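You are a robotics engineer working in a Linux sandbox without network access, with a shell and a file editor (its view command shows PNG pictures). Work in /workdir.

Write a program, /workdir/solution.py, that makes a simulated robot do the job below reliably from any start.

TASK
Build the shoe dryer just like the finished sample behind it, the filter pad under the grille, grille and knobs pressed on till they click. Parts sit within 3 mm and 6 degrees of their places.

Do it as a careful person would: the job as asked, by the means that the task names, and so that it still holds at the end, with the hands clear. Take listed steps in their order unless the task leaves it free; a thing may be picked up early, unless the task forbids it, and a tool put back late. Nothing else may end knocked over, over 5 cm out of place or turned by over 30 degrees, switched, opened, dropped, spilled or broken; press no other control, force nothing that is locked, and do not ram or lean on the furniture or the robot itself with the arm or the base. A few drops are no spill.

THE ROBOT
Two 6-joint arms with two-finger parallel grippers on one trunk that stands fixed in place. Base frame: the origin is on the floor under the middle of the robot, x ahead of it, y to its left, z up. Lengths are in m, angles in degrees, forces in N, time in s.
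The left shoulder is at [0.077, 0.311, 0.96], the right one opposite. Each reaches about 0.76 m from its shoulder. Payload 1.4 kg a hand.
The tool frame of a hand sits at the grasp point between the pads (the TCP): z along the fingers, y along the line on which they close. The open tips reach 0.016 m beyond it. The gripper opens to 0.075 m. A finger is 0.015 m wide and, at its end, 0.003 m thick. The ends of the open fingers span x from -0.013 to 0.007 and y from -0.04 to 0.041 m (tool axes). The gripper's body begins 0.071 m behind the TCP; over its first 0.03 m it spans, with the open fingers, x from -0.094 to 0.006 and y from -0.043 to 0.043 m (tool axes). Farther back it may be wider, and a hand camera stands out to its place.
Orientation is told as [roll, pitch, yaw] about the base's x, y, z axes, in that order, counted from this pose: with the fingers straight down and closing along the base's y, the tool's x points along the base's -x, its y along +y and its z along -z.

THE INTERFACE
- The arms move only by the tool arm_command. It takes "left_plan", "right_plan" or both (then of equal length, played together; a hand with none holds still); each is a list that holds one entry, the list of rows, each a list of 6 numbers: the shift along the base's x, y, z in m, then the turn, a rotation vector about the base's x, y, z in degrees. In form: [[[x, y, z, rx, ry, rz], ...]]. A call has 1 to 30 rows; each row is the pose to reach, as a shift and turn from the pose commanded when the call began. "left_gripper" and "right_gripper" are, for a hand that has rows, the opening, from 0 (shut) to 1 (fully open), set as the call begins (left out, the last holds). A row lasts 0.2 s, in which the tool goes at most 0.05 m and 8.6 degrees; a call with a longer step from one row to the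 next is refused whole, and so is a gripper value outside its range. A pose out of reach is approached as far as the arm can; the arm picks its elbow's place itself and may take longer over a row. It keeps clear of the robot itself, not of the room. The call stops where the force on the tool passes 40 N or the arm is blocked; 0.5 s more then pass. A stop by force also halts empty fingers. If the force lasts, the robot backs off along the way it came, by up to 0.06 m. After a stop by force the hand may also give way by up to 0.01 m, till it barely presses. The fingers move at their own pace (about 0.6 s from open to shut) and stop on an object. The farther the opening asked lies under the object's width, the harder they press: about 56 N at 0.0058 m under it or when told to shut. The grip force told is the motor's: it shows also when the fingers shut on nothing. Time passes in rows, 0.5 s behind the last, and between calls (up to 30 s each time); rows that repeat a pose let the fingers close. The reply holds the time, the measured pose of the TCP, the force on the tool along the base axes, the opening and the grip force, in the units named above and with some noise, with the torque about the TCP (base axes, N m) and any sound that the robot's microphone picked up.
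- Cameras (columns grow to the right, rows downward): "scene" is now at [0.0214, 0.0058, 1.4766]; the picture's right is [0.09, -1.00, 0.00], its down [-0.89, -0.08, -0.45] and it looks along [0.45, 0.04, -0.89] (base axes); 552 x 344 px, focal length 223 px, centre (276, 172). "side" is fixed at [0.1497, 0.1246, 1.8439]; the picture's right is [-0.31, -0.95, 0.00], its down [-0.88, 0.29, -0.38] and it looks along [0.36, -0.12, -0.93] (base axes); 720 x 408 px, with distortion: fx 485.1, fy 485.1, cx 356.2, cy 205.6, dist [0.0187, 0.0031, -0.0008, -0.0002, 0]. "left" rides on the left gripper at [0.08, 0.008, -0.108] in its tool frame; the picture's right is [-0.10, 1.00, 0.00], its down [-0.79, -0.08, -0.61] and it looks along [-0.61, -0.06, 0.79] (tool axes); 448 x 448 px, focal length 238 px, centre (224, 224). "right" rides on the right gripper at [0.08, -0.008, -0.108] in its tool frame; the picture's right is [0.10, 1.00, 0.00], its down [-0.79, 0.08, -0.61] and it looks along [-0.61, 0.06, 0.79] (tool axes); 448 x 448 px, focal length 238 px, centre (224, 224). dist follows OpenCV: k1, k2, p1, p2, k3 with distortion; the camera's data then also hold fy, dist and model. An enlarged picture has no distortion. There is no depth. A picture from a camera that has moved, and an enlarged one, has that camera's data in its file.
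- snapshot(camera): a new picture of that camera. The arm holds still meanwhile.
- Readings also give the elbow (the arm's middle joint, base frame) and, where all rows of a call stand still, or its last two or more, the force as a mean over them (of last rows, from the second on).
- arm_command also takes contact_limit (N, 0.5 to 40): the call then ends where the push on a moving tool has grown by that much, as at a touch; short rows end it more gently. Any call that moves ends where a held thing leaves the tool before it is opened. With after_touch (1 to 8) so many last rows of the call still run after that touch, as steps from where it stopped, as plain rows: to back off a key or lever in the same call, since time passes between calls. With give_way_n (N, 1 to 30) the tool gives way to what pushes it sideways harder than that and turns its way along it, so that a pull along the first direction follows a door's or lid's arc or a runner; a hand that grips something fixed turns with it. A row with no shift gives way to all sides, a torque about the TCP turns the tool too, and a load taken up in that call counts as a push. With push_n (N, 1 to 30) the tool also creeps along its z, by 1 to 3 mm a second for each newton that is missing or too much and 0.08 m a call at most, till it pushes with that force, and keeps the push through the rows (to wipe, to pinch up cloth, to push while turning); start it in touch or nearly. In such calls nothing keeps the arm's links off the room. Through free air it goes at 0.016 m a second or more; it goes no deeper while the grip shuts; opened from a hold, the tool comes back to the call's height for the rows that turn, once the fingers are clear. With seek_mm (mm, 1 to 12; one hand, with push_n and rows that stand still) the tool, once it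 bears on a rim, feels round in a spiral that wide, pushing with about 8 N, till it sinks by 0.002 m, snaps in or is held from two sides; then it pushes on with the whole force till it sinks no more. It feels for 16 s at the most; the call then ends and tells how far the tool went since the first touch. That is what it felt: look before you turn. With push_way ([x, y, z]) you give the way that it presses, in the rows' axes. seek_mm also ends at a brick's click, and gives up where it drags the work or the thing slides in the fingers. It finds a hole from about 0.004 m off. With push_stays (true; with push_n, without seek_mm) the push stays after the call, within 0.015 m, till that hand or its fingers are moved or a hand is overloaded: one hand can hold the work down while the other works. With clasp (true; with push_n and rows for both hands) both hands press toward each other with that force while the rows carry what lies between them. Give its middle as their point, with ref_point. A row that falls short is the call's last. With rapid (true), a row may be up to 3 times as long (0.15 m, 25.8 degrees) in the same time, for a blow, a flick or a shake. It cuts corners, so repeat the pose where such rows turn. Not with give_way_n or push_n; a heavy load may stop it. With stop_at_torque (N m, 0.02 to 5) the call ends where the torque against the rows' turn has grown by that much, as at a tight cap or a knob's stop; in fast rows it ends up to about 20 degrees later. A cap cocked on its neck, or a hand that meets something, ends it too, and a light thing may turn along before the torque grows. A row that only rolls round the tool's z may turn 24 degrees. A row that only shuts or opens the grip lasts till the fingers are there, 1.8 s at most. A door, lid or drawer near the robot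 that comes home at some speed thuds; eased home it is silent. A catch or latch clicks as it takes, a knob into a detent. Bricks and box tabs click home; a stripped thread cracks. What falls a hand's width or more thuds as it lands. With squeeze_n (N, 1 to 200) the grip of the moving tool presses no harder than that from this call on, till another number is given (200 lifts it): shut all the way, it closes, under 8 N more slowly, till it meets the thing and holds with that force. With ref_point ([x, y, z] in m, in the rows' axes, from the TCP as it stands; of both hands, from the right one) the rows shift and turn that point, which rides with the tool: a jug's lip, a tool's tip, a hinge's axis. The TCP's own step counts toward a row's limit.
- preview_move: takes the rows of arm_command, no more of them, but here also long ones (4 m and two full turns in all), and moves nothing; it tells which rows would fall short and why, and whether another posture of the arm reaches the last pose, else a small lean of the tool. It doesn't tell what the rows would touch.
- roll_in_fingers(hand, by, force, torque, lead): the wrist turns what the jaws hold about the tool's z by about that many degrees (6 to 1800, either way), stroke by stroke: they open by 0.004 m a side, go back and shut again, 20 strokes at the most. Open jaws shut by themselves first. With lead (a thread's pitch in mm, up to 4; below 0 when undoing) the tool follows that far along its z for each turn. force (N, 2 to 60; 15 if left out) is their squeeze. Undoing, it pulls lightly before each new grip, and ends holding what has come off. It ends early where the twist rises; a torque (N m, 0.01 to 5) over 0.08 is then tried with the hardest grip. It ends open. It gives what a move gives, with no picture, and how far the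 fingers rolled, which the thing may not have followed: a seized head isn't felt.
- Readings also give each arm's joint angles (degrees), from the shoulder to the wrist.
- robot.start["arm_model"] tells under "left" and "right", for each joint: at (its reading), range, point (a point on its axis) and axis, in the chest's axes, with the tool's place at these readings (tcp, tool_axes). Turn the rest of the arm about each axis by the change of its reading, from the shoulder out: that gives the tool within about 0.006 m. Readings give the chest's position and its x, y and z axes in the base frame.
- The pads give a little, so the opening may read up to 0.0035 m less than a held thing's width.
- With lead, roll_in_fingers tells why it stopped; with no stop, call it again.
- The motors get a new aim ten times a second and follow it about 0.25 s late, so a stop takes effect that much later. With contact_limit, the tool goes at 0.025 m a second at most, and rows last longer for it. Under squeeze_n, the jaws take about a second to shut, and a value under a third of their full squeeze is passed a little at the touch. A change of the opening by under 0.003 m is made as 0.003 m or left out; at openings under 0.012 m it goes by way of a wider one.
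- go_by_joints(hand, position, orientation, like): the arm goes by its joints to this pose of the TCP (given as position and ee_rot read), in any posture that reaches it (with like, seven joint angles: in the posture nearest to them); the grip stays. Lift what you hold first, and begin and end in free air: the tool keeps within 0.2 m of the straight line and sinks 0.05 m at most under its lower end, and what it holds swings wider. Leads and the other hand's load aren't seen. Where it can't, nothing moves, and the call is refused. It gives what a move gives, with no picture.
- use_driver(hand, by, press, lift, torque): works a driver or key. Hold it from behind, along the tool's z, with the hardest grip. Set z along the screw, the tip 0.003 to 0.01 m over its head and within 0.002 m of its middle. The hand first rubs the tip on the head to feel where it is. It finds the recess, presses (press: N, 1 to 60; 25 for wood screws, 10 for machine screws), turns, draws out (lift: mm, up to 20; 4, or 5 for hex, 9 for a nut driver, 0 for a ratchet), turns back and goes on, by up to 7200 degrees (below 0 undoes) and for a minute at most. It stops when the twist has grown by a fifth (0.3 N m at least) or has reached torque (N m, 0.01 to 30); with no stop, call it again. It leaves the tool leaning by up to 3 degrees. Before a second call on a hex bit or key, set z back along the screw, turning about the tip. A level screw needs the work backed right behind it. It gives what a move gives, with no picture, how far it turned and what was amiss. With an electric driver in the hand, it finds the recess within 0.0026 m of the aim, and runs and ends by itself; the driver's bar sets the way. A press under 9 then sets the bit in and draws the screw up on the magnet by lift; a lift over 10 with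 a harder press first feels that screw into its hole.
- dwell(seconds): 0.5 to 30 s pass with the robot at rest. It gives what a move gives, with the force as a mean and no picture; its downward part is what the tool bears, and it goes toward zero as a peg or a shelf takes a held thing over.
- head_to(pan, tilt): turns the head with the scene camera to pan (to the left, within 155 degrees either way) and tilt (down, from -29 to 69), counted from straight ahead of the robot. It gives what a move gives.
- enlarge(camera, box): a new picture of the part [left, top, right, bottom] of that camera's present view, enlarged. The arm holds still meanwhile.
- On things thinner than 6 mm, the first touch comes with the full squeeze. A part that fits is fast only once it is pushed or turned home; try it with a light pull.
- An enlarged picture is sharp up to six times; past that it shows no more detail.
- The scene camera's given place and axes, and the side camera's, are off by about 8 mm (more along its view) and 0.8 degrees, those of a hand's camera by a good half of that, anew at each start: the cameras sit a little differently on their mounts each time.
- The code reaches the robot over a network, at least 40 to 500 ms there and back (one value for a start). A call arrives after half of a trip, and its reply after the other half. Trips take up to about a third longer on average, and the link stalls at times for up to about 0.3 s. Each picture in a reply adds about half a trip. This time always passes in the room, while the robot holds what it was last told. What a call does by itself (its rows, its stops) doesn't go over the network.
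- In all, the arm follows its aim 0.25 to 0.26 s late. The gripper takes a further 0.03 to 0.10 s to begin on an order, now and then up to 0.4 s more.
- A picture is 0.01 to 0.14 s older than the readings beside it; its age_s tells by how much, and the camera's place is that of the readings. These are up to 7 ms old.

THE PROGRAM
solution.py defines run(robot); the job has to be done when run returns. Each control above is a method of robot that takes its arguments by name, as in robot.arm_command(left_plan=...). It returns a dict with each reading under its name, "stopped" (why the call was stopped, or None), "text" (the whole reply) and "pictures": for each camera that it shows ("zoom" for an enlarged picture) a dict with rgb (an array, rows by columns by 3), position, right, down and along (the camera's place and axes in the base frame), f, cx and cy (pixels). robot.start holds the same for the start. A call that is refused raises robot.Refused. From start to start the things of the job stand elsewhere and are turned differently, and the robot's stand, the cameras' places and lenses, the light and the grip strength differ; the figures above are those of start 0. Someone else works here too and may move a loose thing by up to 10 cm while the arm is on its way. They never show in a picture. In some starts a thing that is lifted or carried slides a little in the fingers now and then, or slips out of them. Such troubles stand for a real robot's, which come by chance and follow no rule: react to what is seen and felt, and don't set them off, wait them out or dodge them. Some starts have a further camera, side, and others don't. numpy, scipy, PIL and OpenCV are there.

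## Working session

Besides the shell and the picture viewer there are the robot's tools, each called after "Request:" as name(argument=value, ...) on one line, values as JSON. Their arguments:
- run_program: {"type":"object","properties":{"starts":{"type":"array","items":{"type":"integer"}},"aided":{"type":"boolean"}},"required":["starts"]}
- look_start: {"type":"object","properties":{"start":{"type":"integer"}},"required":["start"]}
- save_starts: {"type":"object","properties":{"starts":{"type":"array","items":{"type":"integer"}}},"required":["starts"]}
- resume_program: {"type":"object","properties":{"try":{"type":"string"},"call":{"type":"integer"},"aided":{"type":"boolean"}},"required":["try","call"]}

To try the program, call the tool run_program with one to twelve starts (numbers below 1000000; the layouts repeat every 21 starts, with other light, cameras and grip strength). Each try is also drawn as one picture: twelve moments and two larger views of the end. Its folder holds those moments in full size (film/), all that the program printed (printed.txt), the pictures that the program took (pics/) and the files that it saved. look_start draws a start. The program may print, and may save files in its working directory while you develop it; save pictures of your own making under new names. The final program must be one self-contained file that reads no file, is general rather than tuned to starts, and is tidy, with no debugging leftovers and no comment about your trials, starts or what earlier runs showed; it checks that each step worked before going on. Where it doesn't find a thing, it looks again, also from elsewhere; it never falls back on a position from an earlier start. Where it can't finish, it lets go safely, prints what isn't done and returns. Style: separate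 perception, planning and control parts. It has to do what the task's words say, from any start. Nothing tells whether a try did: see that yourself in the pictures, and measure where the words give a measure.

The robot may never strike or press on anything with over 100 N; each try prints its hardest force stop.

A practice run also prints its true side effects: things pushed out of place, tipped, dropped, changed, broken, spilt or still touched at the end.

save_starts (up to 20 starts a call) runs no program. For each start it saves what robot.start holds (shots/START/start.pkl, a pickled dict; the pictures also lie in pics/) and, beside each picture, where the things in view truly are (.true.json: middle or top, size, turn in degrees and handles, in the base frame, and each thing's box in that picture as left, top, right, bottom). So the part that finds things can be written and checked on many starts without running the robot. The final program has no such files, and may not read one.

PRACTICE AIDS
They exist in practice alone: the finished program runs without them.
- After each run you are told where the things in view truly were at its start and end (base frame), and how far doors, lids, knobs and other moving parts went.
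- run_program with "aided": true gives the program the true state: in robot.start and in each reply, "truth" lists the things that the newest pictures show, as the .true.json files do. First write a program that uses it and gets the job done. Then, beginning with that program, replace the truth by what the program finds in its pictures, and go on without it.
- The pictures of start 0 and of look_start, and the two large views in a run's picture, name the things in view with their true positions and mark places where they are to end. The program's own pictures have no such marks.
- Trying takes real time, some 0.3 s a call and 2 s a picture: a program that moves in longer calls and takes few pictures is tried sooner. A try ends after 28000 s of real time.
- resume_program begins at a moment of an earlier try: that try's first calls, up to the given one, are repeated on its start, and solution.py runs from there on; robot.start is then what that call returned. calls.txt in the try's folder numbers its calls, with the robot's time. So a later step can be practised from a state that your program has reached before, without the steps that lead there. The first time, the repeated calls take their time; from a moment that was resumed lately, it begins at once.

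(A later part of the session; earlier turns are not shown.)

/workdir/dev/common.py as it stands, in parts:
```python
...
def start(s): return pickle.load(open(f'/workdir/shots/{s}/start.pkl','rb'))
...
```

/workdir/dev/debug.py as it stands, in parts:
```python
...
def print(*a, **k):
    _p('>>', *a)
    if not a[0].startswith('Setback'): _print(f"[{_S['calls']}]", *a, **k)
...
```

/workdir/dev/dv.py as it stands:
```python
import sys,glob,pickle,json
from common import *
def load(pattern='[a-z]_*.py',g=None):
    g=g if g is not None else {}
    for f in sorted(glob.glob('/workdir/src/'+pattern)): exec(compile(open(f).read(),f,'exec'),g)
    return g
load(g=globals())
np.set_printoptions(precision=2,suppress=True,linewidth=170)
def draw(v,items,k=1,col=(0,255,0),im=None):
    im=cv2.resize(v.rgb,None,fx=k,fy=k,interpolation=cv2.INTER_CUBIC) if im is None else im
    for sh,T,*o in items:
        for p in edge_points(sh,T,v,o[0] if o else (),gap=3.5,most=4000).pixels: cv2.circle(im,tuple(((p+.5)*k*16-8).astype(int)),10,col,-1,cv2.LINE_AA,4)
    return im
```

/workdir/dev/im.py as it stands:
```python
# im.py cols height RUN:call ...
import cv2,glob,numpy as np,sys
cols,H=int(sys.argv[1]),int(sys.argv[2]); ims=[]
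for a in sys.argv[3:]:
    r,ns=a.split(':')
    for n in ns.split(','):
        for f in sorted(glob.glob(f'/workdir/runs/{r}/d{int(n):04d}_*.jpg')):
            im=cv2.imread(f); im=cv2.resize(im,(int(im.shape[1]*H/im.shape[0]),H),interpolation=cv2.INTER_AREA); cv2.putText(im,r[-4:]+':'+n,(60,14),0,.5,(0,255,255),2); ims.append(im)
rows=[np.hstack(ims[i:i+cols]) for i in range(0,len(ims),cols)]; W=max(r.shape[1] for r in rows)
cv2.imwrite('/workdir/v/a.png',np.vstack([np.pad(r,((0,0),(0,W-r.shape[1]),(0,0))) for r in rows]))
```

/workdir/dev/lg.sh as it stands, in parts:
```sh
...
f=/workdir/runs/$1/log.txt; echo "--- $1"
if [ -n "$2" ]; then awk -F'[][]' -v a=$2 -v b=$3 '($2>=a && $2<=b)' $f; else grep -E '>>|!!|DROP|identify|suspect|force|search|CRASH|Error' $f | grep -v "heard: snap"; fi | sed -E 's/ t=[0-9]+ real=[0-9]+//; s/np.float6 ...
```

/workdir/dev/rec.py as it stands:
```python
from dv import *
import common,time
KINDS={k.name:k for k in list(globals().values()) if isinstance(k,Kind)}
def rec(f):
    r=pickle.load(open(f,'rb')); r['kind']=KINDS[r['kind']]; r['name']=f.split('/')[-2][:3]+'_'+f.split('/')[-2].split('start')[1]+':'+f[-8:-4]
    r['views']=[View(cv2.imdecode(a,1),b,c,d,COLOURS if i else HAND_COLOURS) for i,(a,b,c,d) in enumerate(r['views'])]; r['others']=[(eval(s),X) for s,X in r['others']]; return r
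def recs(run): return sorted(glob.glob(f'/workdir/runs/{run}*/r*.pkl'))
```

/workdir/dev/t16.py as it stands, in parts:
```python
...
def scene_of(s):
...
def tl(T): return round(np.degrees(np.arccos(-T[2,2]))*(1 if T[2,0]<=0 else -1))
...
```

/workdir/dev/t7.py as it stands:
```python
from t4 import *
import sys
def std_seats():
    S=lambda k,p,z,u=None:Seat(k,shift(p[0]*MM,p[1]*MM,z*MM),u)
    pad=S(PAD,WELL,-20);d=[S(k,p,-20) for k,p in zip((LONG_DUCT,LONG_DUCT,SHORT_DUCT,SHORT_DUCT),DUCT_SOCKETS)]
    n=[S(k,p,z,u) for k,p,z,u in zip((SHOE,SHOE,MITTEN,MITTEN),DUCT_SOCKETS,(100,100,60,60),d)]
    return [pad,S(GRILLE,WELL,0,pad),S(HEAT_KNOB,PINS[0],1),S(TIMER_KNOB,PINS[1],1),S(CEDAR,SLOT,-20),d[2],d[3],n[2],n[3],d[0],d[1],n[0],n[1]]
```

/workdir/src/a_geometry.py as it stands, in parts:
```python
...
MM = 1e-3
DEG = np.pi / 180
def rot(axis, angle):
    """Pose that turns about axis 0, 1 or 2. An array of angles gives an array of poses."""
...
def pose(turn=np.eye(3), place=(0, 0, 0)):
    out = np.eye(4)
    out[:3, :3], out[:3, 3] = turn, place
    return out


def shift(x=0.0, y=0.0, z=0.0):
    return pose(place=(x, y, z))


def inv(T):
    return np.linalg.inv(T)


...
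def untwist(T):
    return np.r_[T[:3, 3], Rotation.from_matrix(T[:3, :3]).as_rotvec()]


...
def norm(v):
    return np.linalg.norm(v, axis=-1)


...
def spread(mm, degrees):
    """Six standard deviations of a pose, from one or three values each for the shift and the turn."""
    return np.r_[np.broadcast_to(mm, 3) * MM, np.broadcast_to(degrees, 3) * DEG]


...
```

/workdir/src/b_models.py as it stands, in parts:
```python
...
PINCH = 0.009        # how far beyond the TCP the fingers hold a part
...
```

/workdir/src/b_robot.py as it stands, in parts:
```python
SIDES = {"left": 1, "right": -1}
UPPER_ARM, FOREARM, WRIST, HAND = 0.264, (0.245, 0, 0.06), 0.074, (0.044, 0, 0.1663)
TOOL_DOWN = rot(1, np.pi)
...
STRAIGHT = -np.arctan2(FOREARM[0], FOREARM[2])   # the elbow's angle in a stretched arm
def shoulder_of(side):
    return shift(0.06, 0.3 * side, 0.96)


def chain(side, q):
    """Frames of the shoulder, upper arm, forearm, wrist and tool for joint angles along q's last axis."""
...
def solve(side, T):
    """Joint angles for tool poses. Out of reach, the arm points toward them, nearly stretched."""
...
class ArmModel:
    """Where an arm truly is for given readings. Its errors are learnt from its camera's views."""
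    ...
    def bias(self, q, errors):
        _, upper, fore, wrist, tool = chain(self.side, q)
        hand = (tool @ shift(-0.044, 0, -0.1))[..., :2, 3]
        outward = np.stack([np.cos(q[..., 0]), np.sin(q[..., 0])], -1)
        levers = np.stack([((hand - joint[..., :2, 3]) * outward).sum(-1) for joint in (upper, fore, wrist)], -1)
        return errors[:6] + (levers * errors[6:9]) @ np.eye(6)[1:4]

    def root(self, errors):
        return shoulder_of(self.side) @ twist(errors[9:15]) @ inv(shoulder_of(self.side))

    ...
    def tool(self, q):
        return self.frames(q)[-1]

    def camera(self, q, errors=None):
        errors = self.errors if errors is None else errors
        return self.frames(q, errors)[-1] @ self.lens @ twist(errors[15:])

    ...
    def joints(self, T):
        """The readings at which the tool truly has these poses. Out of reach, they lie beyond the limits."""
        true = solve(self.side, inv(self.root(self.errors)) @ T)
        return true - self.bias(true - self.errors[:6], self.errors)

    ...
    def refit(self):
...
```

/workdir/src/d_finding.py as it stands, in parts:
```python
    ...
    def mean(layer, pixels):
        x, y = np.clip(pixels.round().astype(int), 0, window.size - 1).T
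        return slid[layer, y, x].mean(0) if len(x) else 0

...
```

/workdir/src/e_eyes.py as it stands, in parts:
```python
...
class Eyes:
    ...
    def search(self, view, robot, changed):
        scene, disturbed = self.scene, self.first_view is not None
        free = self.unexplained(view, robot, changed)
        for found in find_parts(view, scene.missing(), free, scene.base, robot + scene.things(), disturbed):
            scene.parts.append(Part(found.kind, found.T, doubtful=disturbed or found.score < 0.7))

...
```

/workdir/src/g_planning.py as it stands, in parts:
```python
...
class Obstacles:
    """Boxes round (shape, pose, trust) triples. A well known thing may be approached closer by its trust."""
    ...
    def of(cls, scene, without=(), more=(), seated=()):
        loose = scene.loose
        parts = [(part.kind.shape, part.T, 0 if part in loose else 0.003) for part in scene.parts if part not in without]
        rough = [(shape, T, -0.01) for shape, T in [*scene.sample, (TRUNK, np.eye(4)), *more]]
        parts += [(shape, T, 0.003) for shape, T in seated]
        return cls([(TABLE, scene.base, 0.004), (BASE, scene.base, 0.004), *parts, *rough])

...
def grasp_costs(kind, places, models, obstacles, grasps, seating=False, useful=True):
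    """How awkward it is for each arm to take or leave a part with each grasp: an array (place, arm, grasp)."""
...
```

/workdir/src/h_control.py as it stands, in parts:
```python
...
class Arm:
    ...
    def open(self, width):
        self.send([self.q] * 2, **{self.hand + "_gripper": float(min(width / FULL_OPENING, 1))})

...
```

```bash
cd /workdir/dev && cat > t35.py <<'EOF'
from dv import *
np.set_printoptions(precision=1,suppress=True,linewidth=200)
def resid(m,S,errors):
    qs,ib,se,w=map(np.array,zip(*S)); off=ib@m.camera(qs,errors)@se
    return np.c_[off[:,:3,3],Rotation.from_matrix(off[:,:3,:3]).as_rotvec()]/spread(1,1)
U=np.r_[[DEG]*9,spread(1,1),spread(1,1)]
def fit(d,S,prior):
    m=ArmModel(d['side'],d['lens'],0); m.PRIOR=prior; m.sightings=S; m.tcps=d['tcps']; m.refit(); return m
if __name__=='__main__':
  for f in sorted(glob.glob('/workdir/runs/028*/cal.pkl')):
    out,B,W,q0=pickle.load(open(f,'rb')); dtrue=(B[:3,3]-(W@B)[:3,3])*1000
    for h,d in out.items():
        S=d['sightings']; n0=d['n0']; print(f.split('/')[-2],h,len(S),'elbow first',np.degrees([min(s[0][2] for s in S[:n0]),max(s[0][2] for s in S[:n0])]),'all',np.degrees([min(s[0][2] for s in S),max(s[0][2] for s in S)]))
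        m=fit(d,S[:n0],ArmModel.PRIOR); r=resid(m,S[n0:],m.errors); print('   old first: pred rms',np.sqrt((r**2).mean(0)),'max',abs(r).max(0))
        P=ArmModel.PRIOR.copy(); P[:6]=np.array([3,6,8,8,4,5])*DEG
        m=fit(d,S,P); r=resid(m,S,m.errors); e=m.errors/U
        print('   wide all: rms',np.sqrt((r**2).mean(0)),'q',e[:6],'sag',e[6:9],'root-d',e[9:12]-dtrue,e[12:15],'mount',e[15:])
EOF
python3 t35.py
```

```text
028_start22 left 19 elbow first [-35.3  -3.8] all [-54.2  15.1]
   old first: pred rms [1.7 1.3 0.7 0.2 0.2 0.3] max [3.7 2.6 1.3 0.4 0.5 0.5]
   wide all: rms [0.9 0.9 0.5 0.2 0.2 0.2] q [-0.8 -0.1  0.2 -3.3  1.1  3.4] sag [ 0.9 -0.2  0.3] root-d [-9.4  0.4  3.2] [ 0.5 -0.2 -0.1] mount [-0.   1.5 -2.9 -0.5  0.2 -0.2]
028_start22 right 19 elbow first [-42.7  26.5] all [-42.7  55. ]
   old first: pred rms [1.6 1.4 1.1 0.2 0.2 0.2] max [3.2 3.  2.5 0.4 0.5 0.4]
   wide all: rms [1.1 0.4 0.4 0.2 0.1 0.1] q [-0.6 -0.4 -0.5  3.6 -0.8 -1.5] sag [1.3 1.1 1.4] root-d [12.8  8.8 -3.1] [-0.1 -0.1 -0.1] mount [2.1 1.8 7.8 0.1 0.  0.1]
028_start26 left 19 elbow first [-44.3   7.2] all [-58.3  34.7]
   old first: pred rms [1.9 2.4 3.4 0.2 0.3 0.3] max [ 5.2  5.4 11.   0.4  0.6  0.6]
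   wide all: rms [1.6 1.4 2.7 0.2 0.1 0.2] q [ 0.3 -1.  -1.3  5.9  0.  -0.2] sag [1.8 0.5 0.1] root-d [16.6  0.4 -9.7] [ 0.1 -0.2  0. ] mount [ 5.2  3.8 -8.2  0.2 -0.1  0.1]
028_start26 right 19 elbow first [-48.1  19.3] all [-48.1  44.7]
   old first: pred rms [0.8 1.2 0.9 0.1 0.2 0.1] max [1.3 1.9 1.9 0.2 0.4 0.3]
   wide all: rms [0.8 0.5 0.4 0.1 0.1 0.1] q [-1.  -0.2  0.2 -3.4  3.1 -0.7] sag [1.2 0.7 0.9] root-d [-12.6  -1.5   3.7] [-0.4 -0.3 -0.1] mount [-1.5 -2.  -2.   0.1 -0.7 -0.1]
028_start33 left 19 elbow first [-39.   -5.1] all [-53.5  22.4]
   old first: pred rms [3.3 2.4 3.2 0.2 0.3 0.2] max [ 8.4  5.5 10.1  0.4  0.7  0.4]
   wide all: rms [2.3 1.7 2.4 0.2 0.2 0.1] q [-0.1  2.4 -1.7  7.4  2.2 -0.5] sag [ 0.4 -0.3 -0.7] root-d [19.  -0.3  2.2] [ 0.3 -0.5 -0. ] mount [ 0.8  4.3  3.4 -0.2 -0.1  0.1]
028_start33 right 19 elbow first [-35.2  15. ] all [-53.8  39. ]
   old first: pred rms [1.1 0.8 0.9 0.2 0.2 0.2] max [2.  2.  1.5 0.3 0.3 0.5]
   wide all: rms [0.8 0.4 0.4 0.1 0.1 0.1] q [ 0.  -0.5  0.2 -3.1 -0.9 -1.9] sag [ 1.2 -0.2  0.8] root-d [-13.1   3.4   4.1] [-0.1  0.1  0. ] mount [ 2.2  0.8 -3.6  0.2 -0.1  0.5]
028_start35 left 19 elbow first [-48.9  -1.8] all [-58.2  26.8]
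   old first: pred rms [1.8 1.4 1.5 0.1 0.2 0.2] max [3.7 2.6 2.5 0.3 0.3 0.3]
   wide all: rms [1.1 1.  0.8 0.1 0.1 0.2] q [-0.3 -0.2 -0.9 -3.  -0.2 -1.3] sag [ 0.5 -0.4  0.5] root-d [-18.4   6.3   2.5] [ 0.1  0.4 -0. ] mount [-3.1 -5.2  1.8 -0.1  0.  -0.3]
028_start35 right 19 elbow first [-34.8  22.4] all [-60.3  36.5]
   old first: pred rms [1.3 0.9 0.8 0.2 0.3 0.4] max [3.1 2.2 1.3 0.3 0.5 0.8]
   wide all: rms [1.  0.6 0.3 0.1 0.1 0.2] q [-0.8 -0.2  0.4  2.2  2.3 -0.9] sag [ 0.7 -1.1 -0.5] root-d [ 7.   0.8 -0.4] [-0.1  0.1 -0.1] mount [ 5.5 -1.   3.7 -0.1 -0.  -0.1]
028_start8 left 18 elbow first [-39.3   4.1] all [-55.1  15.2]
   old first: pred rms [1.2 1.7 1.1 0.1 0.1 0.2] max [1.7 3.3 2.2 0.2 0.2 0.4]
   wide all: rms [0.9 1.  0.5 0.1 0.1 0.2] q [ 0.5 -0.2  0.   1.  -0.7 -1.7] sag [ 1.2 -0.   0.1] root-d [ 1.7 -2.  -0.2] [ 0.3 -0.3  0.1] mount [-1.7  0.7 -2.8  0.  -0.5 -0.3]
028_start8 right 19 elbow first [-24.8  35.9] all [-24.8  54.3]
   old first: pred rms [1.  1.3 0.8 0.1 0.2 0.2] max [1.6 2.6 1.7 0.3 0.4 0.4]
   wide all: rms [0.7 0.4 0.6 0.1 0.1 0.2] q [ 0.5 -0.8  0.9  3.8 -1.2 -3.5] sag [1.2 1.  2. ] root-d [21.   2.9 -3. ] [-0.  -0.3  0.1] mount [ 1.8 -0.3  4.6  0.   0.   0.4]
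028_start9 left 19 elbow first [-46.8  24. ] all [-46.8  53.3]
   old first: pred rms [1.  0.5 0.8 0.1 0.1 0.2] max [1.8 0.9 1.6 0.3 0.3 0.3]
   wide all: rms [0.7 0.5 0.4 0.1 0.1 0.1] q [ 0.2 -0.8  1.  -0.8 -0.1  1.6] sag [ 1.6 -0.3  0.5] root-d [ 1.4 -3.3  1.7] [ 0.3 -0.3  0. ] mount [-2.7 -1.3 -2.9  0.   0.3 -0.8]
028_start9 right 19 elbow first [-48.2   9.4] all [-48.2  44.9]
   old first: pred rms [2.1 1.3 1.6 0.2 0.2 0.2] max [4.  2.1 3.6 0.3 0.3 0.5]
   wide all: rms [0.8 1.  0.6 0.2 0.1 0.2] q [-0.  -0.2  0.2  5.5  0.5  4.1] sag [1.1 0.9 1.1] root-d [24.3 -5.6 -1.8] [-0.6 -0.2 -0. ] mount [-10.7  -2.7   5.7   0.3   0.1   0. ]
```

```bash
cd /workdir/dev && cat > t36.py <<'EOF'
from t35 import *
def variant(mode):
    class M(ArmModel):
        def frames(self,q,errors=None):
            errors=self.errors if errors is None else errors
            b=self.bias(q,errors); fr=chain(self.side,q+b); T=fr[-1].copy()
            if mode=='tcp':
                T[...,:3,3]-=chain(self.side,q+errors[:6]*[0,0,0,1,1,1])[-1][...,:3,3]-chain(self.side,q)[-1][...,:3,3]
            if mode=='swing':
                T[...,:3,3]+=(rot(2,q[...,0])[...,:3,:3]@errors[9:12]); e=errors.copy(); e[9:12]=self.d; return [self.root(e)@T]
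            return [self.root(errors)@T]
    return M
if __name__=='__main__':
  for f in sorted(glob.glob('/workdir/runs/028*/cal.pkl')):
    out,B,W,q0=pickle.load(open(f,'rb')); dtrue=(B[:3,3]-(W@B)[:3,3])
    for h,d in out.items():
        S=d['sightings']; print(f.split('/')[-2],h)
        for mode in ('root','tcp','swing'):
            m=variant(mode)(d['side'],d['lens'],0); m.d=dtrue; m.sightings=S; m.tcps=d['tcps']; m.refit(); r=resid(m,S,m.errors); e=m.errors/U
            print('  ',mode.ljust(5),'rms',np.sqrt((r**2).mean(0)),'q',e[:6],'sag',e[6:9],'root-d',e[9:12]-dtrue*1000*(mode!='swing'))
            if mode=='root' and np.sqrt((r[:,:3]**2).mean())>1.5:
                for s,x in sorted(zip(S,r),key=lambda a:a[0][0][2])[:6]:
                    T=W@inv(s[1])@inv(s[2])@inv(m.mount); print('        q',np.degrees(s[0]),'true',np.degrees(solve(m.side,T)),'res',x[:3])
EOF
python3 t36.py
```

```text
028_start22 left
   root  rms [0.9 0.9 0.5 0.2 0.2 0.2] q [-0.6 -0.1  0.2 -3.2  1.1  3.4] sag [ 0.9 -0.1  0.3] root-d [-9.4  0.5  3.1]
   tcp   rms [1.6 1.2 1.4 0.2 0.2 0.2] q [-0.8  1.9 -1.1 -2.7  1.3  2.5] sag [-0.9 -1.5 -1.2] root-d [1.6 4.3 8.4]
   swing rms [1.  0.8 0.4 0.2 0.2 0.3] q [-1.   0.3 -0.6 -3.1  1.2  2.8] sag [0.3 0.2 0.4] root-d [-7.7 -0.7  1.9]
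028_start22 right
   root  rms [1.1 0.4 0.4 0.2 0.1 0.1] q [-0.4 -0.4 -0.5  3.6 -0.8 -1.5] sag [1.3 1.1 1.4] root-d [12.8  8.8 -3. ]
   tcp   rms [1.5 2.3 1.9 0.2 0.2 0.1] q [-0.1 -1.4  1.5  1.7 -1.  -1.1] sag [2.2 3.3 1.1] root-d [12.5  4.6  3.7]
   swing rms [2.1 0.9 0.8 0.3 0.3 0.2] q [-0.1  1.  -0.7  3.1 -0.8 -0.8] sag [0.5 2.3 3.4] root-d [11.   0.8 -0.7]
028_start26 left
   root  rms [1.5 1.4 2.7 0.2 0.1 0.2] q [ 0.2 -0.9 -1.2  5.8  0.  -0.2] sag [1.7 0.5 0.1] root-d [16.5  0.5 -8.9]
        q [-28.9  55.9 -58.3  71.5 -16.4 -31. ] true [-28.   63.3 -71.2  81.9 -16.1 -30.3] res [-0.3  2.5  2.6]
        q [-38.   66.  -54.5  47.1  17.6 114.5] true [-36.5  74.9 -71.2  59.2  17.1 115.7] res [ 1.4  0.8 -0.4]
        q [-61.5  52.8 -53.8  79.5  35.2 -31.8] true [-59.6  59.6 -66.1  88.9  35.3 -30.4] res [-2.4 -0.6  0. ]
        q [-38.7  60.8 -45.1  47.6 -14.6 -96.5] true [-37.4  66.9 -56.   57.3 -14.7 -95.4] res [-0.8  0.7  0.3]
        q [-22.8  52.9 -44.3  62.5 -22.4  43.1] true [-21.8  59.5 -56.1  72.4 -22.3  43.8] res [-1.1  0.2 -0.1]
        q [-46.6  49.9 -37.8  59.3  22.1 -53.3] true [-44.9  54.3 -44.9  66.2  22.  -52.1] res [-0.8 -1.   1. ]
   tcp   rms [2.6 3.9 2.9 0.3 0.2 0.2] q [ 0.2 -0.   0.5  2.5  0.   0. ] sag [1.8 4.7 1.6] root-d [8.3 5.6 6.1]
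   swing rms [2.2 1.4 2.8 0.2 0.2 0.2] q [ 0.5 -0.7 -1.4  5.9 -0.2  0.1] sag [1.7 1.5 0.5] root-d [11.   6.8 -8.7]
028_start26 right
   root  rms [0.8 0.5 0.4 0.1 0.1 0.1] q [-0.7 -0.2  0.2 -3.4  3.1 -0.6] sag [1.2 0.7 0.8] root-d [-12.6  -1.6   3.6]
   tcp   rms [1.2 2.6 3.3 0.2 0.1 0.2] q [-0.1  1.9 -1.8 -2.8  3.6 -0.3] sag [-0.4 -0.4 -0. ] root-d [-12.1   8.5   5.3]
   swing rms [1.4 0.8 0.6 0.1 0.1 0.2] q [-0.6 -0.1 -0.3 -3.1  3.  -0.3] sag [ 0.6  0.1 -0. ] root-d [-11.2   2.1   1.6]
028_start33 left
   root  rms [2.3 1.7 2.4 0.2 0.2 0.1] q [-0.1  2.  -1.4  7.3  2.2 -0.5] sag [ 0.7 -0.6 -0.7] root-d [19.4 -0.5  2.4]
        q [-49.5  62.9 -53.5  45.   -0.7 -99.5] true [-48.2  73.3 -71.2  60.6   1.7 -98.5] res [4.8 1.  0.8]
        q [-29.8  60.5 -51.5  65.6 -29.8 -21.8] true [-29.5  71.8 -71.2  81.8 -26.8 -22. ] res [-0.5  3.9  1.8]
        q [-45.3  57.8 -45.5  38.2  16.3  18.6] true [-44.   66.8 -60.3  51.3  18.2  19.7] res [ 1.6 -0.2  0.4]
        q [-11.   52.6 -43.4  50.  -42.3  98.3] true [-11.1  66.6 -69.   69.6 -39.4  98.3] res [-0.4  2.2  0.3]
        q [-26.5  42.4 -39.   60.2 -14.3  21.4] true [-26.   51.4 -53.2  73.  -11.5  21.5] res [ 0.5 -1.6  0.7]
        q [-45.6  41.  -36.6  59.3  13.7 -31.2] true [-44.4  49.4 -49.7  71.5  16.1 -30.3] res [-0.5 -1.3 -0.1]
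   tcp   rms [4.4 3.9 3.2 0.2 0.3 0.2] q [-0.2  0.4  2.8  3.6  2.2  0. ] sag [ 2.7 -0.3  0.3] root-d [11.1  9.3 11.5]
   swing rms [3.1 1.5 2.4 0.2 0.4 0.3] q [ 0.5  4.2 -2.5  6.7  2.   0.4] sag [-0.7  0.6  0.1] root-d [ 8.   2.7 10.8]
028_start33 right
   root  rms [0.8 0.4 0.4 0.1 0.1 0.1] q [ 0.  -0.5  0.2 -3.  -0.9 -1.9] sag [ 1.2 -0.2  0.8] root-d [-13.1   3.3   4. ]
   tcp   rms [0.9 1.5 1.4 0.2 0.2 0.2] q [ 0.1 -0.7 -0.3 -2.  -1.1 -1.2] sag [ 1.  -2.2 -0.8] root-d [-3.7  0.2  0.7]
   swing rms [1.  0.7 0.6 0.2 0.2 0.2] q [ 0.3  0.  -0.6 -2.6 -0.9 -1. ] sag [ 0.1 -0.6  0.1] root-d [-11.6   2.1   2.1]
028_start35 left
   root  rms [1.1 1.  0.8 0.1 0.1 0.2] q [-0.2 -0.2 -0.9 -3.  -0.2 -1.3] sag [ 0.5 -0.5  0.5] root-d [-18.4   6.2   2.4]
   tcp   rms [1.4 1.7 1.3 0.1 0.1 0.1] q [-0.1 -0.1 -2.2 -1.6 -0.2 -1.4] sag [ 0.2 -1.6 -0.6] root-d [-14.8   1.4  -2.5]
   swing rms [1.6 1.  0.8 0.1 0.1 0.2] q [-0.3  0.9 -2.4 -2.7 -0.1 -1.7] sag [-0.7 -0.3  0.9] root-d [-18.5  -1.2  -1.1]
028_start35 right
   root  rms [1.  0.6 0.3 0.1 0.1 0.2] q [-0.6 -0.2  0.4  2.2  2.3 -0.9] sag [ 0.6 -1.  -0.5] root-d [ 7.   0.6 -0.3]
   tcp   rms [1.6 1.7 1.9 0.1 0.2 0.2] q [-0.5 -0.6  1.3  0.9  3.1 -0.3] sag [ 1.9 -0.4  1.5] root-d [1.1 2.9 2.9]
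   swing rms [1.3 0.7 0.6 0.2 0.1 0.2] q [-0.8  1.4  0.1  1.7  2.3 -1.1] sag [-1.1 -0.9 -0.3] root-d [ 1.8 -0.7  3. ]
028_start8 left
   root  rms [0.9 1.  0.5 0.1 0.1 0.2] q [ 0.4 -0.2  0.   1.  -0.7 -1.6] sag [1.2 0.  0.1] root-d [ 1.7 -1.9  0. ]
   tcp   rms [1.1 1.1 0.8 0.1 0.2 0.2] q [ 0.5  0.4  0.8  0.  -0.7 -1.4] sag [ 0.7 -0.2 -0. ] root-d [-2.5 -3.3  5.2]
   swing rms [1.  1.  0.5 0.1 0.1 0.2] q [ 0.4  0.2 -0.2  0.8 -0.7 -1.5] sag [0.9 0.5 0.5] root-d [ 0.9 -0.4  1.3]
028_start8 right
   root  rms [0.7 0.4 0.6 0.1 0.1 0.2] q [ 0.4 -0.7  0.8  3.7 -1.2 -3.5] sag [1.1 1.1 1.9] root-d [20.9  2.9 -2.9]
   tcp   rms [1.7 2.2 2.1 0.3 0.3 0.2] q [ 1.1 -1.8  3.1  1.9 -1.4 -2.8] sag [ 1.6  3.1 -0.3] root-d [20.1 -2.6  4.5]
   swing rms [2.8 1.4 1.6 0.6 0.7 0.2] q [ 0.3  2.5 -0.6  3.7 -1.3 -3.8] sag [-0.7  2.8  4.9] root-d [13.5  1.3 -1.3]
028_start9 left
   root  rms [0.7 0.5 0.4 0.1 0.1 0.1] q [ 0.1 -0.7  0.9 -0.8 -0.1  1.6] sag [ 1.5 -0.2  0.4] root-d [ 1.3 -3.2  1.8]
   tcp   rms [0.8 0.6 0.6 0.1 0.1 0.2] q [-0.   0.2  0.4 -0.8 -0.2  0.5] sag [ 0.6 -0.8  0.5] root-d [ 2.4 -2.1  3.3]
   swing rms [0.9 0.6 0.5 0.1 0.1 0.2] q [-0.1  0.   0.5 -0.9 -0.1  1.2] sag [0.9 0.3 0.9] root-d [0.6 0.3 2.6]
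028_start9 right
   root  rms [0.8 1.  0.6 0.2 0.1 0.2] q [-0.  -0.2  0.2  5.4  0.5  4. ] sag [1.  0.9 1.1] root-d [24.2 -5.6 -1.7]
   tcp   rms [2.3 2.7 2.6 0.4 0.2 0.2] q [-0.6 -0.1  2.1  3.   0.3  3.3] sag [1.1 2.5 5.7] root-d [13.9 -7.2  5.1]
   swing rms [3.5 1.3 1.1 0.3 0.3 0.4] q [-0.8  1.8 -0.7  4.9  0.5  2.2] sag [-0.5  1.9  4.6] root-d [10.3 -8.6  2.5]
```

```bash
cd /workdir/dev && cat > t37.py <<'EOF'
from t35 import *
for n in (9,8,12,14,5,1):
    s=pickle.load(open(f'/workdir/shots/{n}/start.pkl','rb'))
    for h in SIDES:
        T=pose(Rotation.from_euler('xyz',s[h+'_ee_rot'],degrees=True).as_matrix(),s[h+'_position'])@TOOL_DOWN
        j=np.array(s[h+'_joint angles']); q=np.degrees(solve(SIDES[h],T))
        print(n,h,j,q,'sum',(j[[0,1,3,4,5,6]]*[-SIDES[h],1,1,1,1,1]).round(1), 'elbow', (np.array(s[h+'_elbow'])-chain(SIDES[h],q*DEG)[2][:3,3])*1000)
for f in sorted(glob.glob('/workdir/runs/028*/cal.pkl')):
    out,B,W,q0=pickle.load(open(f,'rb'))
    for h,d in out.items():
        S=d['sightings']; m=fit(d,S,ArmModel.PRIOR); r=resid(m,S,m.errors)
        for s,x in zip(S,r):
            if norm(x[:3])>3.5:
                T=W@inv(s[1])@inv(s[2])@inv(m.mount); print(f.split('/')[-2],h,'q',np.degrees(s[0]),'true',np.degrees(solve(m.side,T)),'res',x)
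EOF
python3 t37.py
```

```text
9 left [40.2  9.8  0.  82.4 87.5 90.2 40.1] [-40.2   9.8  -7.6  87.4   0.2 -40.1] sum [-40.2   9.8  82.4  87.5  90.2  40.1] elbow [-0.6 -0.1 -0.3]
9 right [32.3 17.8  0.  84.9 76.8 89.6 32.2] [32.3 17.7 -5.1 76.8  0.5 32.2] sum [32.3 17.8 84.9 76.8 89.6 32.2] elbow [ 0.2  0.3 -0.6]
8 left [50.6 30.2  0.  67.3 82.4 89.7 50.3] [-50.6  30.1 -22.7  82.5  -0.3 -50.3] sum [-50.6  30.2  67.3  82.4  89.7  50.3] elbow [ 0.1 -0.2 -0.4]
8 right [-22.8   7.3   0.   97.8  74.3  90.5 -22.6] [-22.8   7.3   7.8  74.4  -0.5 -22.7] sum [-22.8   7.3  97.8  74.3  90.5 -22.6] elbow [-0.4 -0.2  0.2]
12 left [-21.5   6.    0.  100.5  73.7  90.6 -21.5] [21.5  6.  10.5 73.6  0.6 21.6] sum [ 21.5   6.  100.5  73.7  90.6 -21.5] elbow [-0.2 -0.3  0.2]
12 right [10.4  6.4  0.  87.  86.8 89.8 10.4] [10.4  6.4 -3.  86.8  0.1 10.4] sum [10.4  6.4 87.  86.8 89.8 10.4] elbow [-0.8  0.2 -0.4]
14 left [-30.4   5.4   0.   95.5  78.8  90.5 -30.1] [30.3  5.4  5.4 78.7  0.6 30. ] sum [ 30.4   5.4  95.5  78.8  90.5 -30.1] elbow [0.3 0.4 0.1]
14 right [29.7 13.5  0.  84.2 82.1 90.2 29.5] [29.7 13.4 -5.7 82.  -0.2 29.5] sum [29.7 13.5 84.2 82.1 90.2 29.5] elbow [ 0.5 -0.3  0.2]
5 left [-18.6   6.3   0.   95.   78.9  90.5 -18.6] [18.6  6.3  4.9 78.9  0.6 18.6] sum [ 18.6   6.3  95.   78.9  90.5 -18.6] elbow [-0.2  0.3 -0.4]
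5 right [ 8.2  3.4  0.  91.  85.9 89.8  8.2] [ 8.2  3.5  0.9 85.9  0.1  8.2] sum [ 8.2  3.4 91.  85.9 89.8  8.2] elbow [-0.4 -0.5  0.5]
1 left [-19.7   6.    0.  100.6  73.3  90.5 -19.4] [19.6  6.  10.5 73.3  0.6 19.3] sum [ 19.7   6.  100.6  73.3  90.5 -19.4] elbow [0.2 0.1 0.2]
1 right [-3.4 13.7  0.  90.2 75.8 89.8 -3.7] [-3.3 13.7  0.2 75.8  0.1 -3.7] sum [-3.4 13.7 90.2 75.8 89.8 -3.7] elbow [-0.5 -0.1 -0.4]
028_start26 left q [-28.9  55.9 -58.3  71.5 -16.4 -31. ] true [-28.   63.3 -71.2  81.9 -16.1 -30.3] res [-0.3  2.5  2.6 -0.2 -0.2  0.1]
028_start26 left q [-46.2  19.   24.3  -2.   13.7 -67.4] true [-44.4  21.9  19.1   4.   13.2 -66.5] res [ -4.   -5.1 -11.   -0.5   0.3  -0.5]
028_start33 left q [-49.5  62.9 -53.5  45.   -0.7 -99.5] true [-48.2  73.3 -71.2  60.6   1.7 -98.5] res [ 4.8  1.   0.8 -0.1 -0.3 -0.1]
028_start33 left q [-45.9  28.3  10.6  -1.    9.9 -66. ] true [-45.   33.7   1.8   9.5  12.2 -65.8] res [-7.5 -3.3 -9.1 -0.4  0.4 -0.4]
028_start33 left q [-29.8  60.5 -51.5  65.6 -29.8 -21.8] true [-29.5  71.8 -71.2  81.8 -26.8 -22. ] res [-0.5  3.9  1.8 -0.3 -0.2 -0.2]
```

```bash
cd /workdir/dev && cat > t38.py <<'EOF'
from rec import *
import re
np.set_printoptions(precision=1,suppress=True,linewidth=200)
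def reach(side,T):
    flange=inv(shoulder_of(side))@T@inv(shift(*HAND))@rot(1,-np.pi/2); x,y,z=flange[:3,3]; M=rot(2,-np.arctan2(y,x))@flange
    pitch=(np.arctan2(-M[2,0],M[0,0])+np.pi/2)%(2*np.pi)-np.pi/2
    return 1000*(UPPER_ARM+norm(np.array(FOREARM))-np.hypot(np.hypot(x,y)-.02-WRIST*np.cos(pitch),z+WRIST*np.sin(pitch)))
for run,cal in (('027_start9','028_start9'),('027_start33','028_start33'),('027_start35','028_start35'),('027_start8','028_start8'),('027_start26','028_start26'),('027_start22','028_start22')):
    out=pickle.load(open(f'/workdir/runs/{cal}/cal.pkl','rb'))[0]; log=open(f'/workdir/runs/{run}/log.txt').read(); M={}
    for h,e in re.findall(r'calib (left|right) \d+ res \[.*?\] \[(.*?)\]',log):
        M[h]=ArmModel(SIDES[h],out[h]['lens'],0); M[h].errors=np.array(e.split(),float)*np.r_[[DEG]*9,spread(1,1),spread(1,1)]
    rows=[]
    for l in log.split('\n'):
        if '== ' in l: h='left' if ' left ' in l else 'right'
        g=re.match(r'\[(\d+)\] look ([\d.]+) moved \[.*?\] e\[(.*?)\] t0',l)
        if g and float(g[2])>.7:
            r=rec(f'/workdir/runs/{run}/r{int(g[1]):04d}.pkl'); m=M[h]; T=r['views'][0].T@inv(m.mount); e=np.array(g[3].split(),float)*MM
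            if norm(e)>.03: continue
            a=reach(m.side,r['W']@T)
            if a<25: rows.append((h,round(a,1),round(reach(m.side,shift(*-e)@r['W']@T),1),round(reach(m.side,chain(m.side,m.joints(T))[-1]),1),g[1]))
    print(run,'(hand, reserve by model, true reserve, reserve by reading, call)'); [print('   ',*x) for x in sorted(rows)]
EOF
python3 t38.py
```

```text
027_start9 (hand, reserve by model, true reserve, reserve by reading, call)
    left 11.5 11.4 12.8 487
    left 17.8 16.8 19.0 484
    left 20.7 21.3 22.2 49
    right -18.3 0.9 0.5 775
    right -17.0 -1.0 0.5 720
    right -16.9 -1.5 0.5 808
    right -14.3 -0.6 1.4 735
    right -13.8 -0.3 2.0 757
    right -13.0 -0.8 2.8 680
    right -12.8 -0.9 3.0 825
    right -12.2 -0.3 2.9 789
    right -11.3 -0.3 3.9 701
    right -10.1 -2.1 5.6 606
    right -3.2 2.1 13.1 836
    right -2.0 1.1 13.9 602
    right -2.0 2.9 14.3 768
    right -1.0 3.9 15.3 801
    right 1.7 6.1 18.1 713
    right 4.3 9.0 20.4 753
    right 4.7 9.7 20.0 785
    right 5.4 10.2 21.4 731
    right 6.3 11.2 21.6 694
    right 6.5 11.0 22.4 819
    right 9.5 13.9 25.5 677
027_start33 (hand, reserve by model, true reserve, reserve by reading, call)
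    left -9.7 0.6 9.3 456
    left 1.7 1.6 20.3 348
    left 10.0 8.1 29.5 351
    left 10.8 11.2 30.7 471
    left 17.6 17.1 37.6 452
    left 20.4 19.7 40.5 468
027_start35 (hand, reserve by model, true reserve, reserve by reading, call)
    right 14.3 15.0 21.7 645
    right 22.0 21.9 28.0 715
    right 22.2 23.2 29.5 688
027_start8 (hand, reserve by model, true reserve, reserve by reading, call)
    right 1.1 5.6 19.0 281
    right 3.9 8.4 22.1 284
    right 18.2 19.2 30.3 395
027_start26 (hand, reserve by model, true reserve, reserve by reading, call)
    left 6.6 9.4 20.7 638
    left 20.1 18.1 33.2 368
    left 20.6 21.4 34.1 635
027_start22 (hand, reserve by model, true reserve, reserve by reading, call)
    right 8.1 11.0 21.7 151
    right 14.4 16.3 26.6 484
    right 18.3 19.7 27.5 341
    right 19.0 21.5 32.4 147
    right 20.0 21.4 32.6 487
    right 21.6 23.6 32.3 627
    right 21.8 22.4 35.2 303
    right 22.5 24.5 31.0 411
    right 24.2 25.7 33.9 344
```

```bash
cd /workdir/dev && cat > t39.py <<'EOF'
from dv import *
import re
np.set_printoptions(precision=1,suppress=True,linewidth=200)
U=np.r_[[DEG]*9,spread(1,1),spread(1,1)]; rows={}
for f in sorted(glob.glob('/workdir/runs/02[47]*/log.txt')):
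    s=open(f).read(); a=lambda t:np.array(t.split(),float); n=int(re.search(r'start(\d+)',f)[1])
    b=re.search(r'\] base \[(.*?)\]',s); t=re.search(r'true base\? \[(.*?)\]',s)
    if not(b and t) or not glob.glob(f'/workdir/shots/{n%21}/start.pkl'): continue
    st=pickle.load(open(f'/workdir/shots/{n%21}/start.pkl','rb')); d=a(b[1])-a(t[1]); B=a(b[1])*MM
    for m in re.finditer(r'calib (left|right) \d+ res \[(.*?)\] \[(.*?)\]',s):
        h=m[1]; M=ArmModel(SIDES[h],np.eye(4),0); M.errors=a(m[3])*U
        T0=pose(Rotation.from_euler('xyz',st[h+'_ee_rot'],degrees=True).as_matrix(),st[h+'_position'])@TOOL_DOWN
        x,y=B[:2]-shoulder_of(M.side)[:2,3]; refs={'start':solve(M.side,T0),'zero':np.zeros(6),'down':np.array([0,0,0,90,0,0])*DEG,'d2':np.array([0,30,-10,70,0,0])*DEG}
        for tilt in (0,20,40): refs[f'base{tilt}']=solve(M.side,shift(B[0]-.05,B[1],.82)@rot(2,np.arctan2(y,x))@rot(1,-tilt*DEG)@TOOL_DOWN)
        for k,q in refs.items(): rows.setdefault(k,[]).append(np.r_[(M.tool(q)[:3,3]-chain(M.side,q)[-1][:3,3])*1000-d])
        rows.setdefault('d',[]).append(d)
for k,v in rows.items():
    v=np.array(v); print(k,'mean',v.mean(0),'std',v.std(0),'pair std',v.reshape(-1,2,3).mean(1).std(0),'max',abs(v.reshape(-1,2,3).mean(1)).max(0))
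EOF
python3 t39.py; OMP_NUM_THREADS=1 timeout 400 python3 t16.py 9
```

```text
start mean [-1.5  0.6  1.1] std [2.8 6.3 1.3] pair std [1.8 4.9 0.9] max [4.7 8.6 3.8]
zero mean [ 1.7 -0.3 -5. ] std [ 9.1  2.3 13.8] pair std [5.1 1.8 6.9] max [ 8.7  3.6 13.6]
down mean [-1.9  0.1  1.4] std [2.8 2.6 1.5] pair std [1.5 2.4 1. ] max [5.  4.8 4. ]
d2 mean [-2.4 -0.   1. ] std [2.7 1.9 0.9] pair std [1.3 1.5 0.6] max [5.  2.8 2. ]
base0 mean [-0.2 -1.  -0.6] std [3.  8.5 1.6] pair std [2.2 6.  0.8] max [ 4.9 12.4  2. ]
base20 mean [-0.6 -1.  -2.6] std [2.9 9.  4.7] pair std [2.  6.3 2.4] max [ 4.9 13.1  5.7]
base40 mean [-0.3 -0.8 -4.1] std [3.5 8.4 8.5] pair std [2.  5.8 4.3] max [ 4.5 12.2  9.1]
d mean [ 3.   2.7 -2.3] std [8.1 5.4 9.4] pair std [8.1 5.4 9.4] max [17.  15.7 13.8]
9 13 24s 15 padL:1.4/0>0 griL:1.6/0>0 heaL:1.4/-5>-5 timR:1.5/-15>-15 cedL:1.5/45>45 shoL:1.1/30>30 shoR:1.2/35>35 mitL*:2.3/45>45 mitL:1.2/35>35 mitL:1.6/45>45 lonL:1.0/20>20 lonR:3.2/75>75 shoL:1.1/25>25 shoR*:3.9/55>55 shoL:1.1/30>30
```

```bash
cd /workdir/dev && cat > t40.py <<'EOF'
from t16 import *
np.set_printoptions(precision=1,suppress=True,linewidth=200)
def reserve(q): return 1000*(UPPER_ARM+norm(np.array(FOREARM)))*(1-np.cos((q[...,2]-STRAIGHT)/2))
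for s in map(int,sys.argv[1:]):
    sc,M=scene_of(s)
    for m in M: m.low[2]=-72*DEG
    for part in sc.parts:
        ob=Obstacles.of(sc,sc.parts); out=[]
        for gr in (part.kind.grasps,part.kind.skewed_grasps):
            if not len(gr[0]): continue
            c=grasp_costs(part.kind,part.T[None],M,ob,gr)[0]; a,g=np.nonzero(np.isfinite(c))
            r=np.array([reserve(M[k].joints(part.T@gr[0][j])) for k,j in zip(a,g)]); o=np.argsort(-r)[:4]
            out.append([(round(r[i],1),'LR'[a[i]],tl(part.T@gr[0][g[i]]),round(gr[1][g[i]]*1000),round(c[a[i],g[i]],1),((gr[0][g[i]]@shift(z=PINCH))[:3,3]*1000).round().tolist()) for i in o])
        if not out[0] or out[0][0][0]<28:
            print(s,part.kind.name,part.T[:3,3]*1000); [print('    ',*[str(y).replace('np.float64','') for y in x[:3]]) for x in out]
EOF
OMP_NUM_THREADS=1 timeout 550 python3 t40.py $(seq 0 19)
```

```text
1 long duct [731. -32. 740.]
     ((22.4), 'R', 75, 24, (1.0), [0.0, -0.0, 113.0]) ((22.1), 'R', 75, 24, (1.0), [0.0, -0.0, 127.0]) ((21.8), 'R', 75, 24, (1.0), [0.0, -0.0, 86.0])
     ((32.0), 'R', 70, 37, (2.0), [-0.0, -0.0, 113.0]) ((31.2), 'R', 70, 37, (1.6), [-0.0, -0.0, 127.0]) ((29.6), 'R', 70, 32, (1.6), [0.0, 0.0, 113.0])
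2 shoe nozzle [648.5 -58.5 740. ]
     ((25.8), 'R', 40, 47, (0.9), [-9.0, -10.0, 37.0]) ((18.1), 'R', 40, 47, (0.5), [0.0, -10.0, 36.0]) ((10.2), 'R', 40, 47, (0.9), [9.0, -10.0, 37.0])
     ((37.3), 'R', 40, 64, (1.6), [-9.0, -10.0, 37.0]) ((36.3), 'R', 40, 58, (1.3), [-9.0, -10.0, 37.0]) ((29.2), 'R', 40, 58, (1.3), [0.0, -10.0, 36.0])
9 shoe nozzle [ 729.1 -115.5  740. ]
     ((27.5), 'R', 60, 47, (1.6), [9.0, -10.0, 37.0]) ((13.7), 'R', 55, 47, (0.9), [9.0, -10.0, 37.0])
     ((33.9), 'R', 58, 60, (1.3), [9.0, -10.0, 37.0]) ((32.8), 'R', 58, 67, (1.6), [9.0, -10.0, 37.0]) ((25.6), 'R', 58, 55, (1.3), [-0.0, -10.0, 36.0])
9 mitten nozzle [630.  75. 740.]
     ((27.7), 'L', 45, 22, (1.1), [-12.0, 0.0, 46.0]) ((20.7), 'L', 45, 22, (0.7), [0.0, 0.0, 51.0]) ((14.3), 'L', 40, 22, (0.9), [-12.0, 0.0, 46.0])
     ((70.5), 'L', 46, 42, (2.0), [0.0, -0.0, 51.0]) ((67.6), 'L', 43, 58, (2.0), [-12.0, 0.0, 46.0]) ((65.3), 'L', 46, 40, (1.7), [0.0, 0.0, 51.0])
11 cedar block [717. -80. 740.]
    
     ((35.8), 'R', 61, 39, (2.3), [0.0, 7.0, 41.0]) ((29.1), 'R', 61, 29, (2.1), [0.0, 0.0, 42.0]) ((27.8), 'R', 58, 39, (1.7), [0.0, 7.0, 41.0])
12 mitten nozzle [736. 128. 740.]
     ((16.5), 'L', 65, 22, (1.2), [0.0, 0.0, 51.0]) ((13.9), 'L', 60, 22, (0.7), [-12.0, 0.0, 46.0]) ((4.8), 'L', 60, 22, (0.8), [0.0, 0.0, 51.0])
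     ((45.2), 'L', 61, 52, (1.5), [-12.0, 0.0, 46.0]) ((43.0), 'L', 64, 40, (1.7), [-0.0, 0.0, 51.0]) ((42.7), 'L', 61, 58, (1.8), [-12.0, 0.0, 46.0])
14 short duct [756. 151. 740.]
     ((9.3), 'L', 60, 32, (1.4), [0.0, 0.0, 87.0])
     ((43.6), 'L', 70, 37, (1.3), [0.0, 0.0, 87.0]) ((43.2), 'L', 70, 37, (0.9), [0.0, 0.0, 73.0]) ((38.6), 'L', 70, 40, (1.6), [0.0, 0.0, 87.0])
14 shoe nozzle [ 791.7 -233.1  740. ]
    
     ((6.2), 'R', 58, 54, (1.3), [0.0, -25.0, 38.0])
```

```bash
cd /workdir/dev && cat > t41.py <<'EOF'
from rec import *
np.set_printoptions(precision=1,suppress=True,linewidth=200)
for d in sorted(glob.glob('/workdir/runs/02[47]_*')):
    f=sorted(glob.glob(d+'/r*.pkl'))[0]; r=pickle.load(open(f,'rb'))
    P=[X for s,X in r['others'] if s=='PLINTH'][0]; B=[X for s,X in r['others'] if s in('BASE','DRYER_BASE.shape')][0]
    print(d.split('/')[-1],untwist(inv(B)@P)/spread(1,1))
r=rec('/workdir/runs/027_start9/r0677.pkl'); v=r['views'][0]
EOF
python3 t41.py; cd ..; python3 dev/im.py 3 400 027_start9:677,694,713
```

```text
024_start10 [ -0.  289.9  69.4   0.    0.    0. ]
024_start17 [ -0.  289.8  69.4   0.1   0.   -0. ]
024_start19 [ -0.1 289.2  69.6   0.   -0.    0. ]
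024_start2 [  0.  290.   68.9   0.    0.    0. ]
024_start35 [ -0.2 288.7  70.2   0.    0.   -0.1]
024_start4 [ -0.  289.1  69.8   0.1  -0.    0. ]
024_start6 [ -0.1 290.   69.3   0.    0.    0.1]
024_start8 [ -0.1 289.3  69.4   0.   -0.    0. ]
024_start9 [ -0.  289.3  69.4   0.    0.    0. ]
027_start22 [  0.7 292.2  67.6   0.1  -0.   -0.1]
027_start26 [ -0.2 288.6  70.4   0.1   0.    0. ]
027_start28 [ -0.1 289.1  69.6   0.   -0.   -0. ]
027_start32 [  0.  289.5  69.5   0.    0.   -0. ]
027_start33 [  0.1 290.6  68.6   0.    0.   -0. ]
027_start35 [ -0.3 289.   70.1   0.    0.    0. ]
027_start4 [ -0.2 288.7  70.1   0.1  -0.    0. ]
027_start8 [ -0.1 289.5  69.1   0.   -0.    0. ]
027_start9 [  0.  289.1  69.5   0.    0.   -0. ]
```

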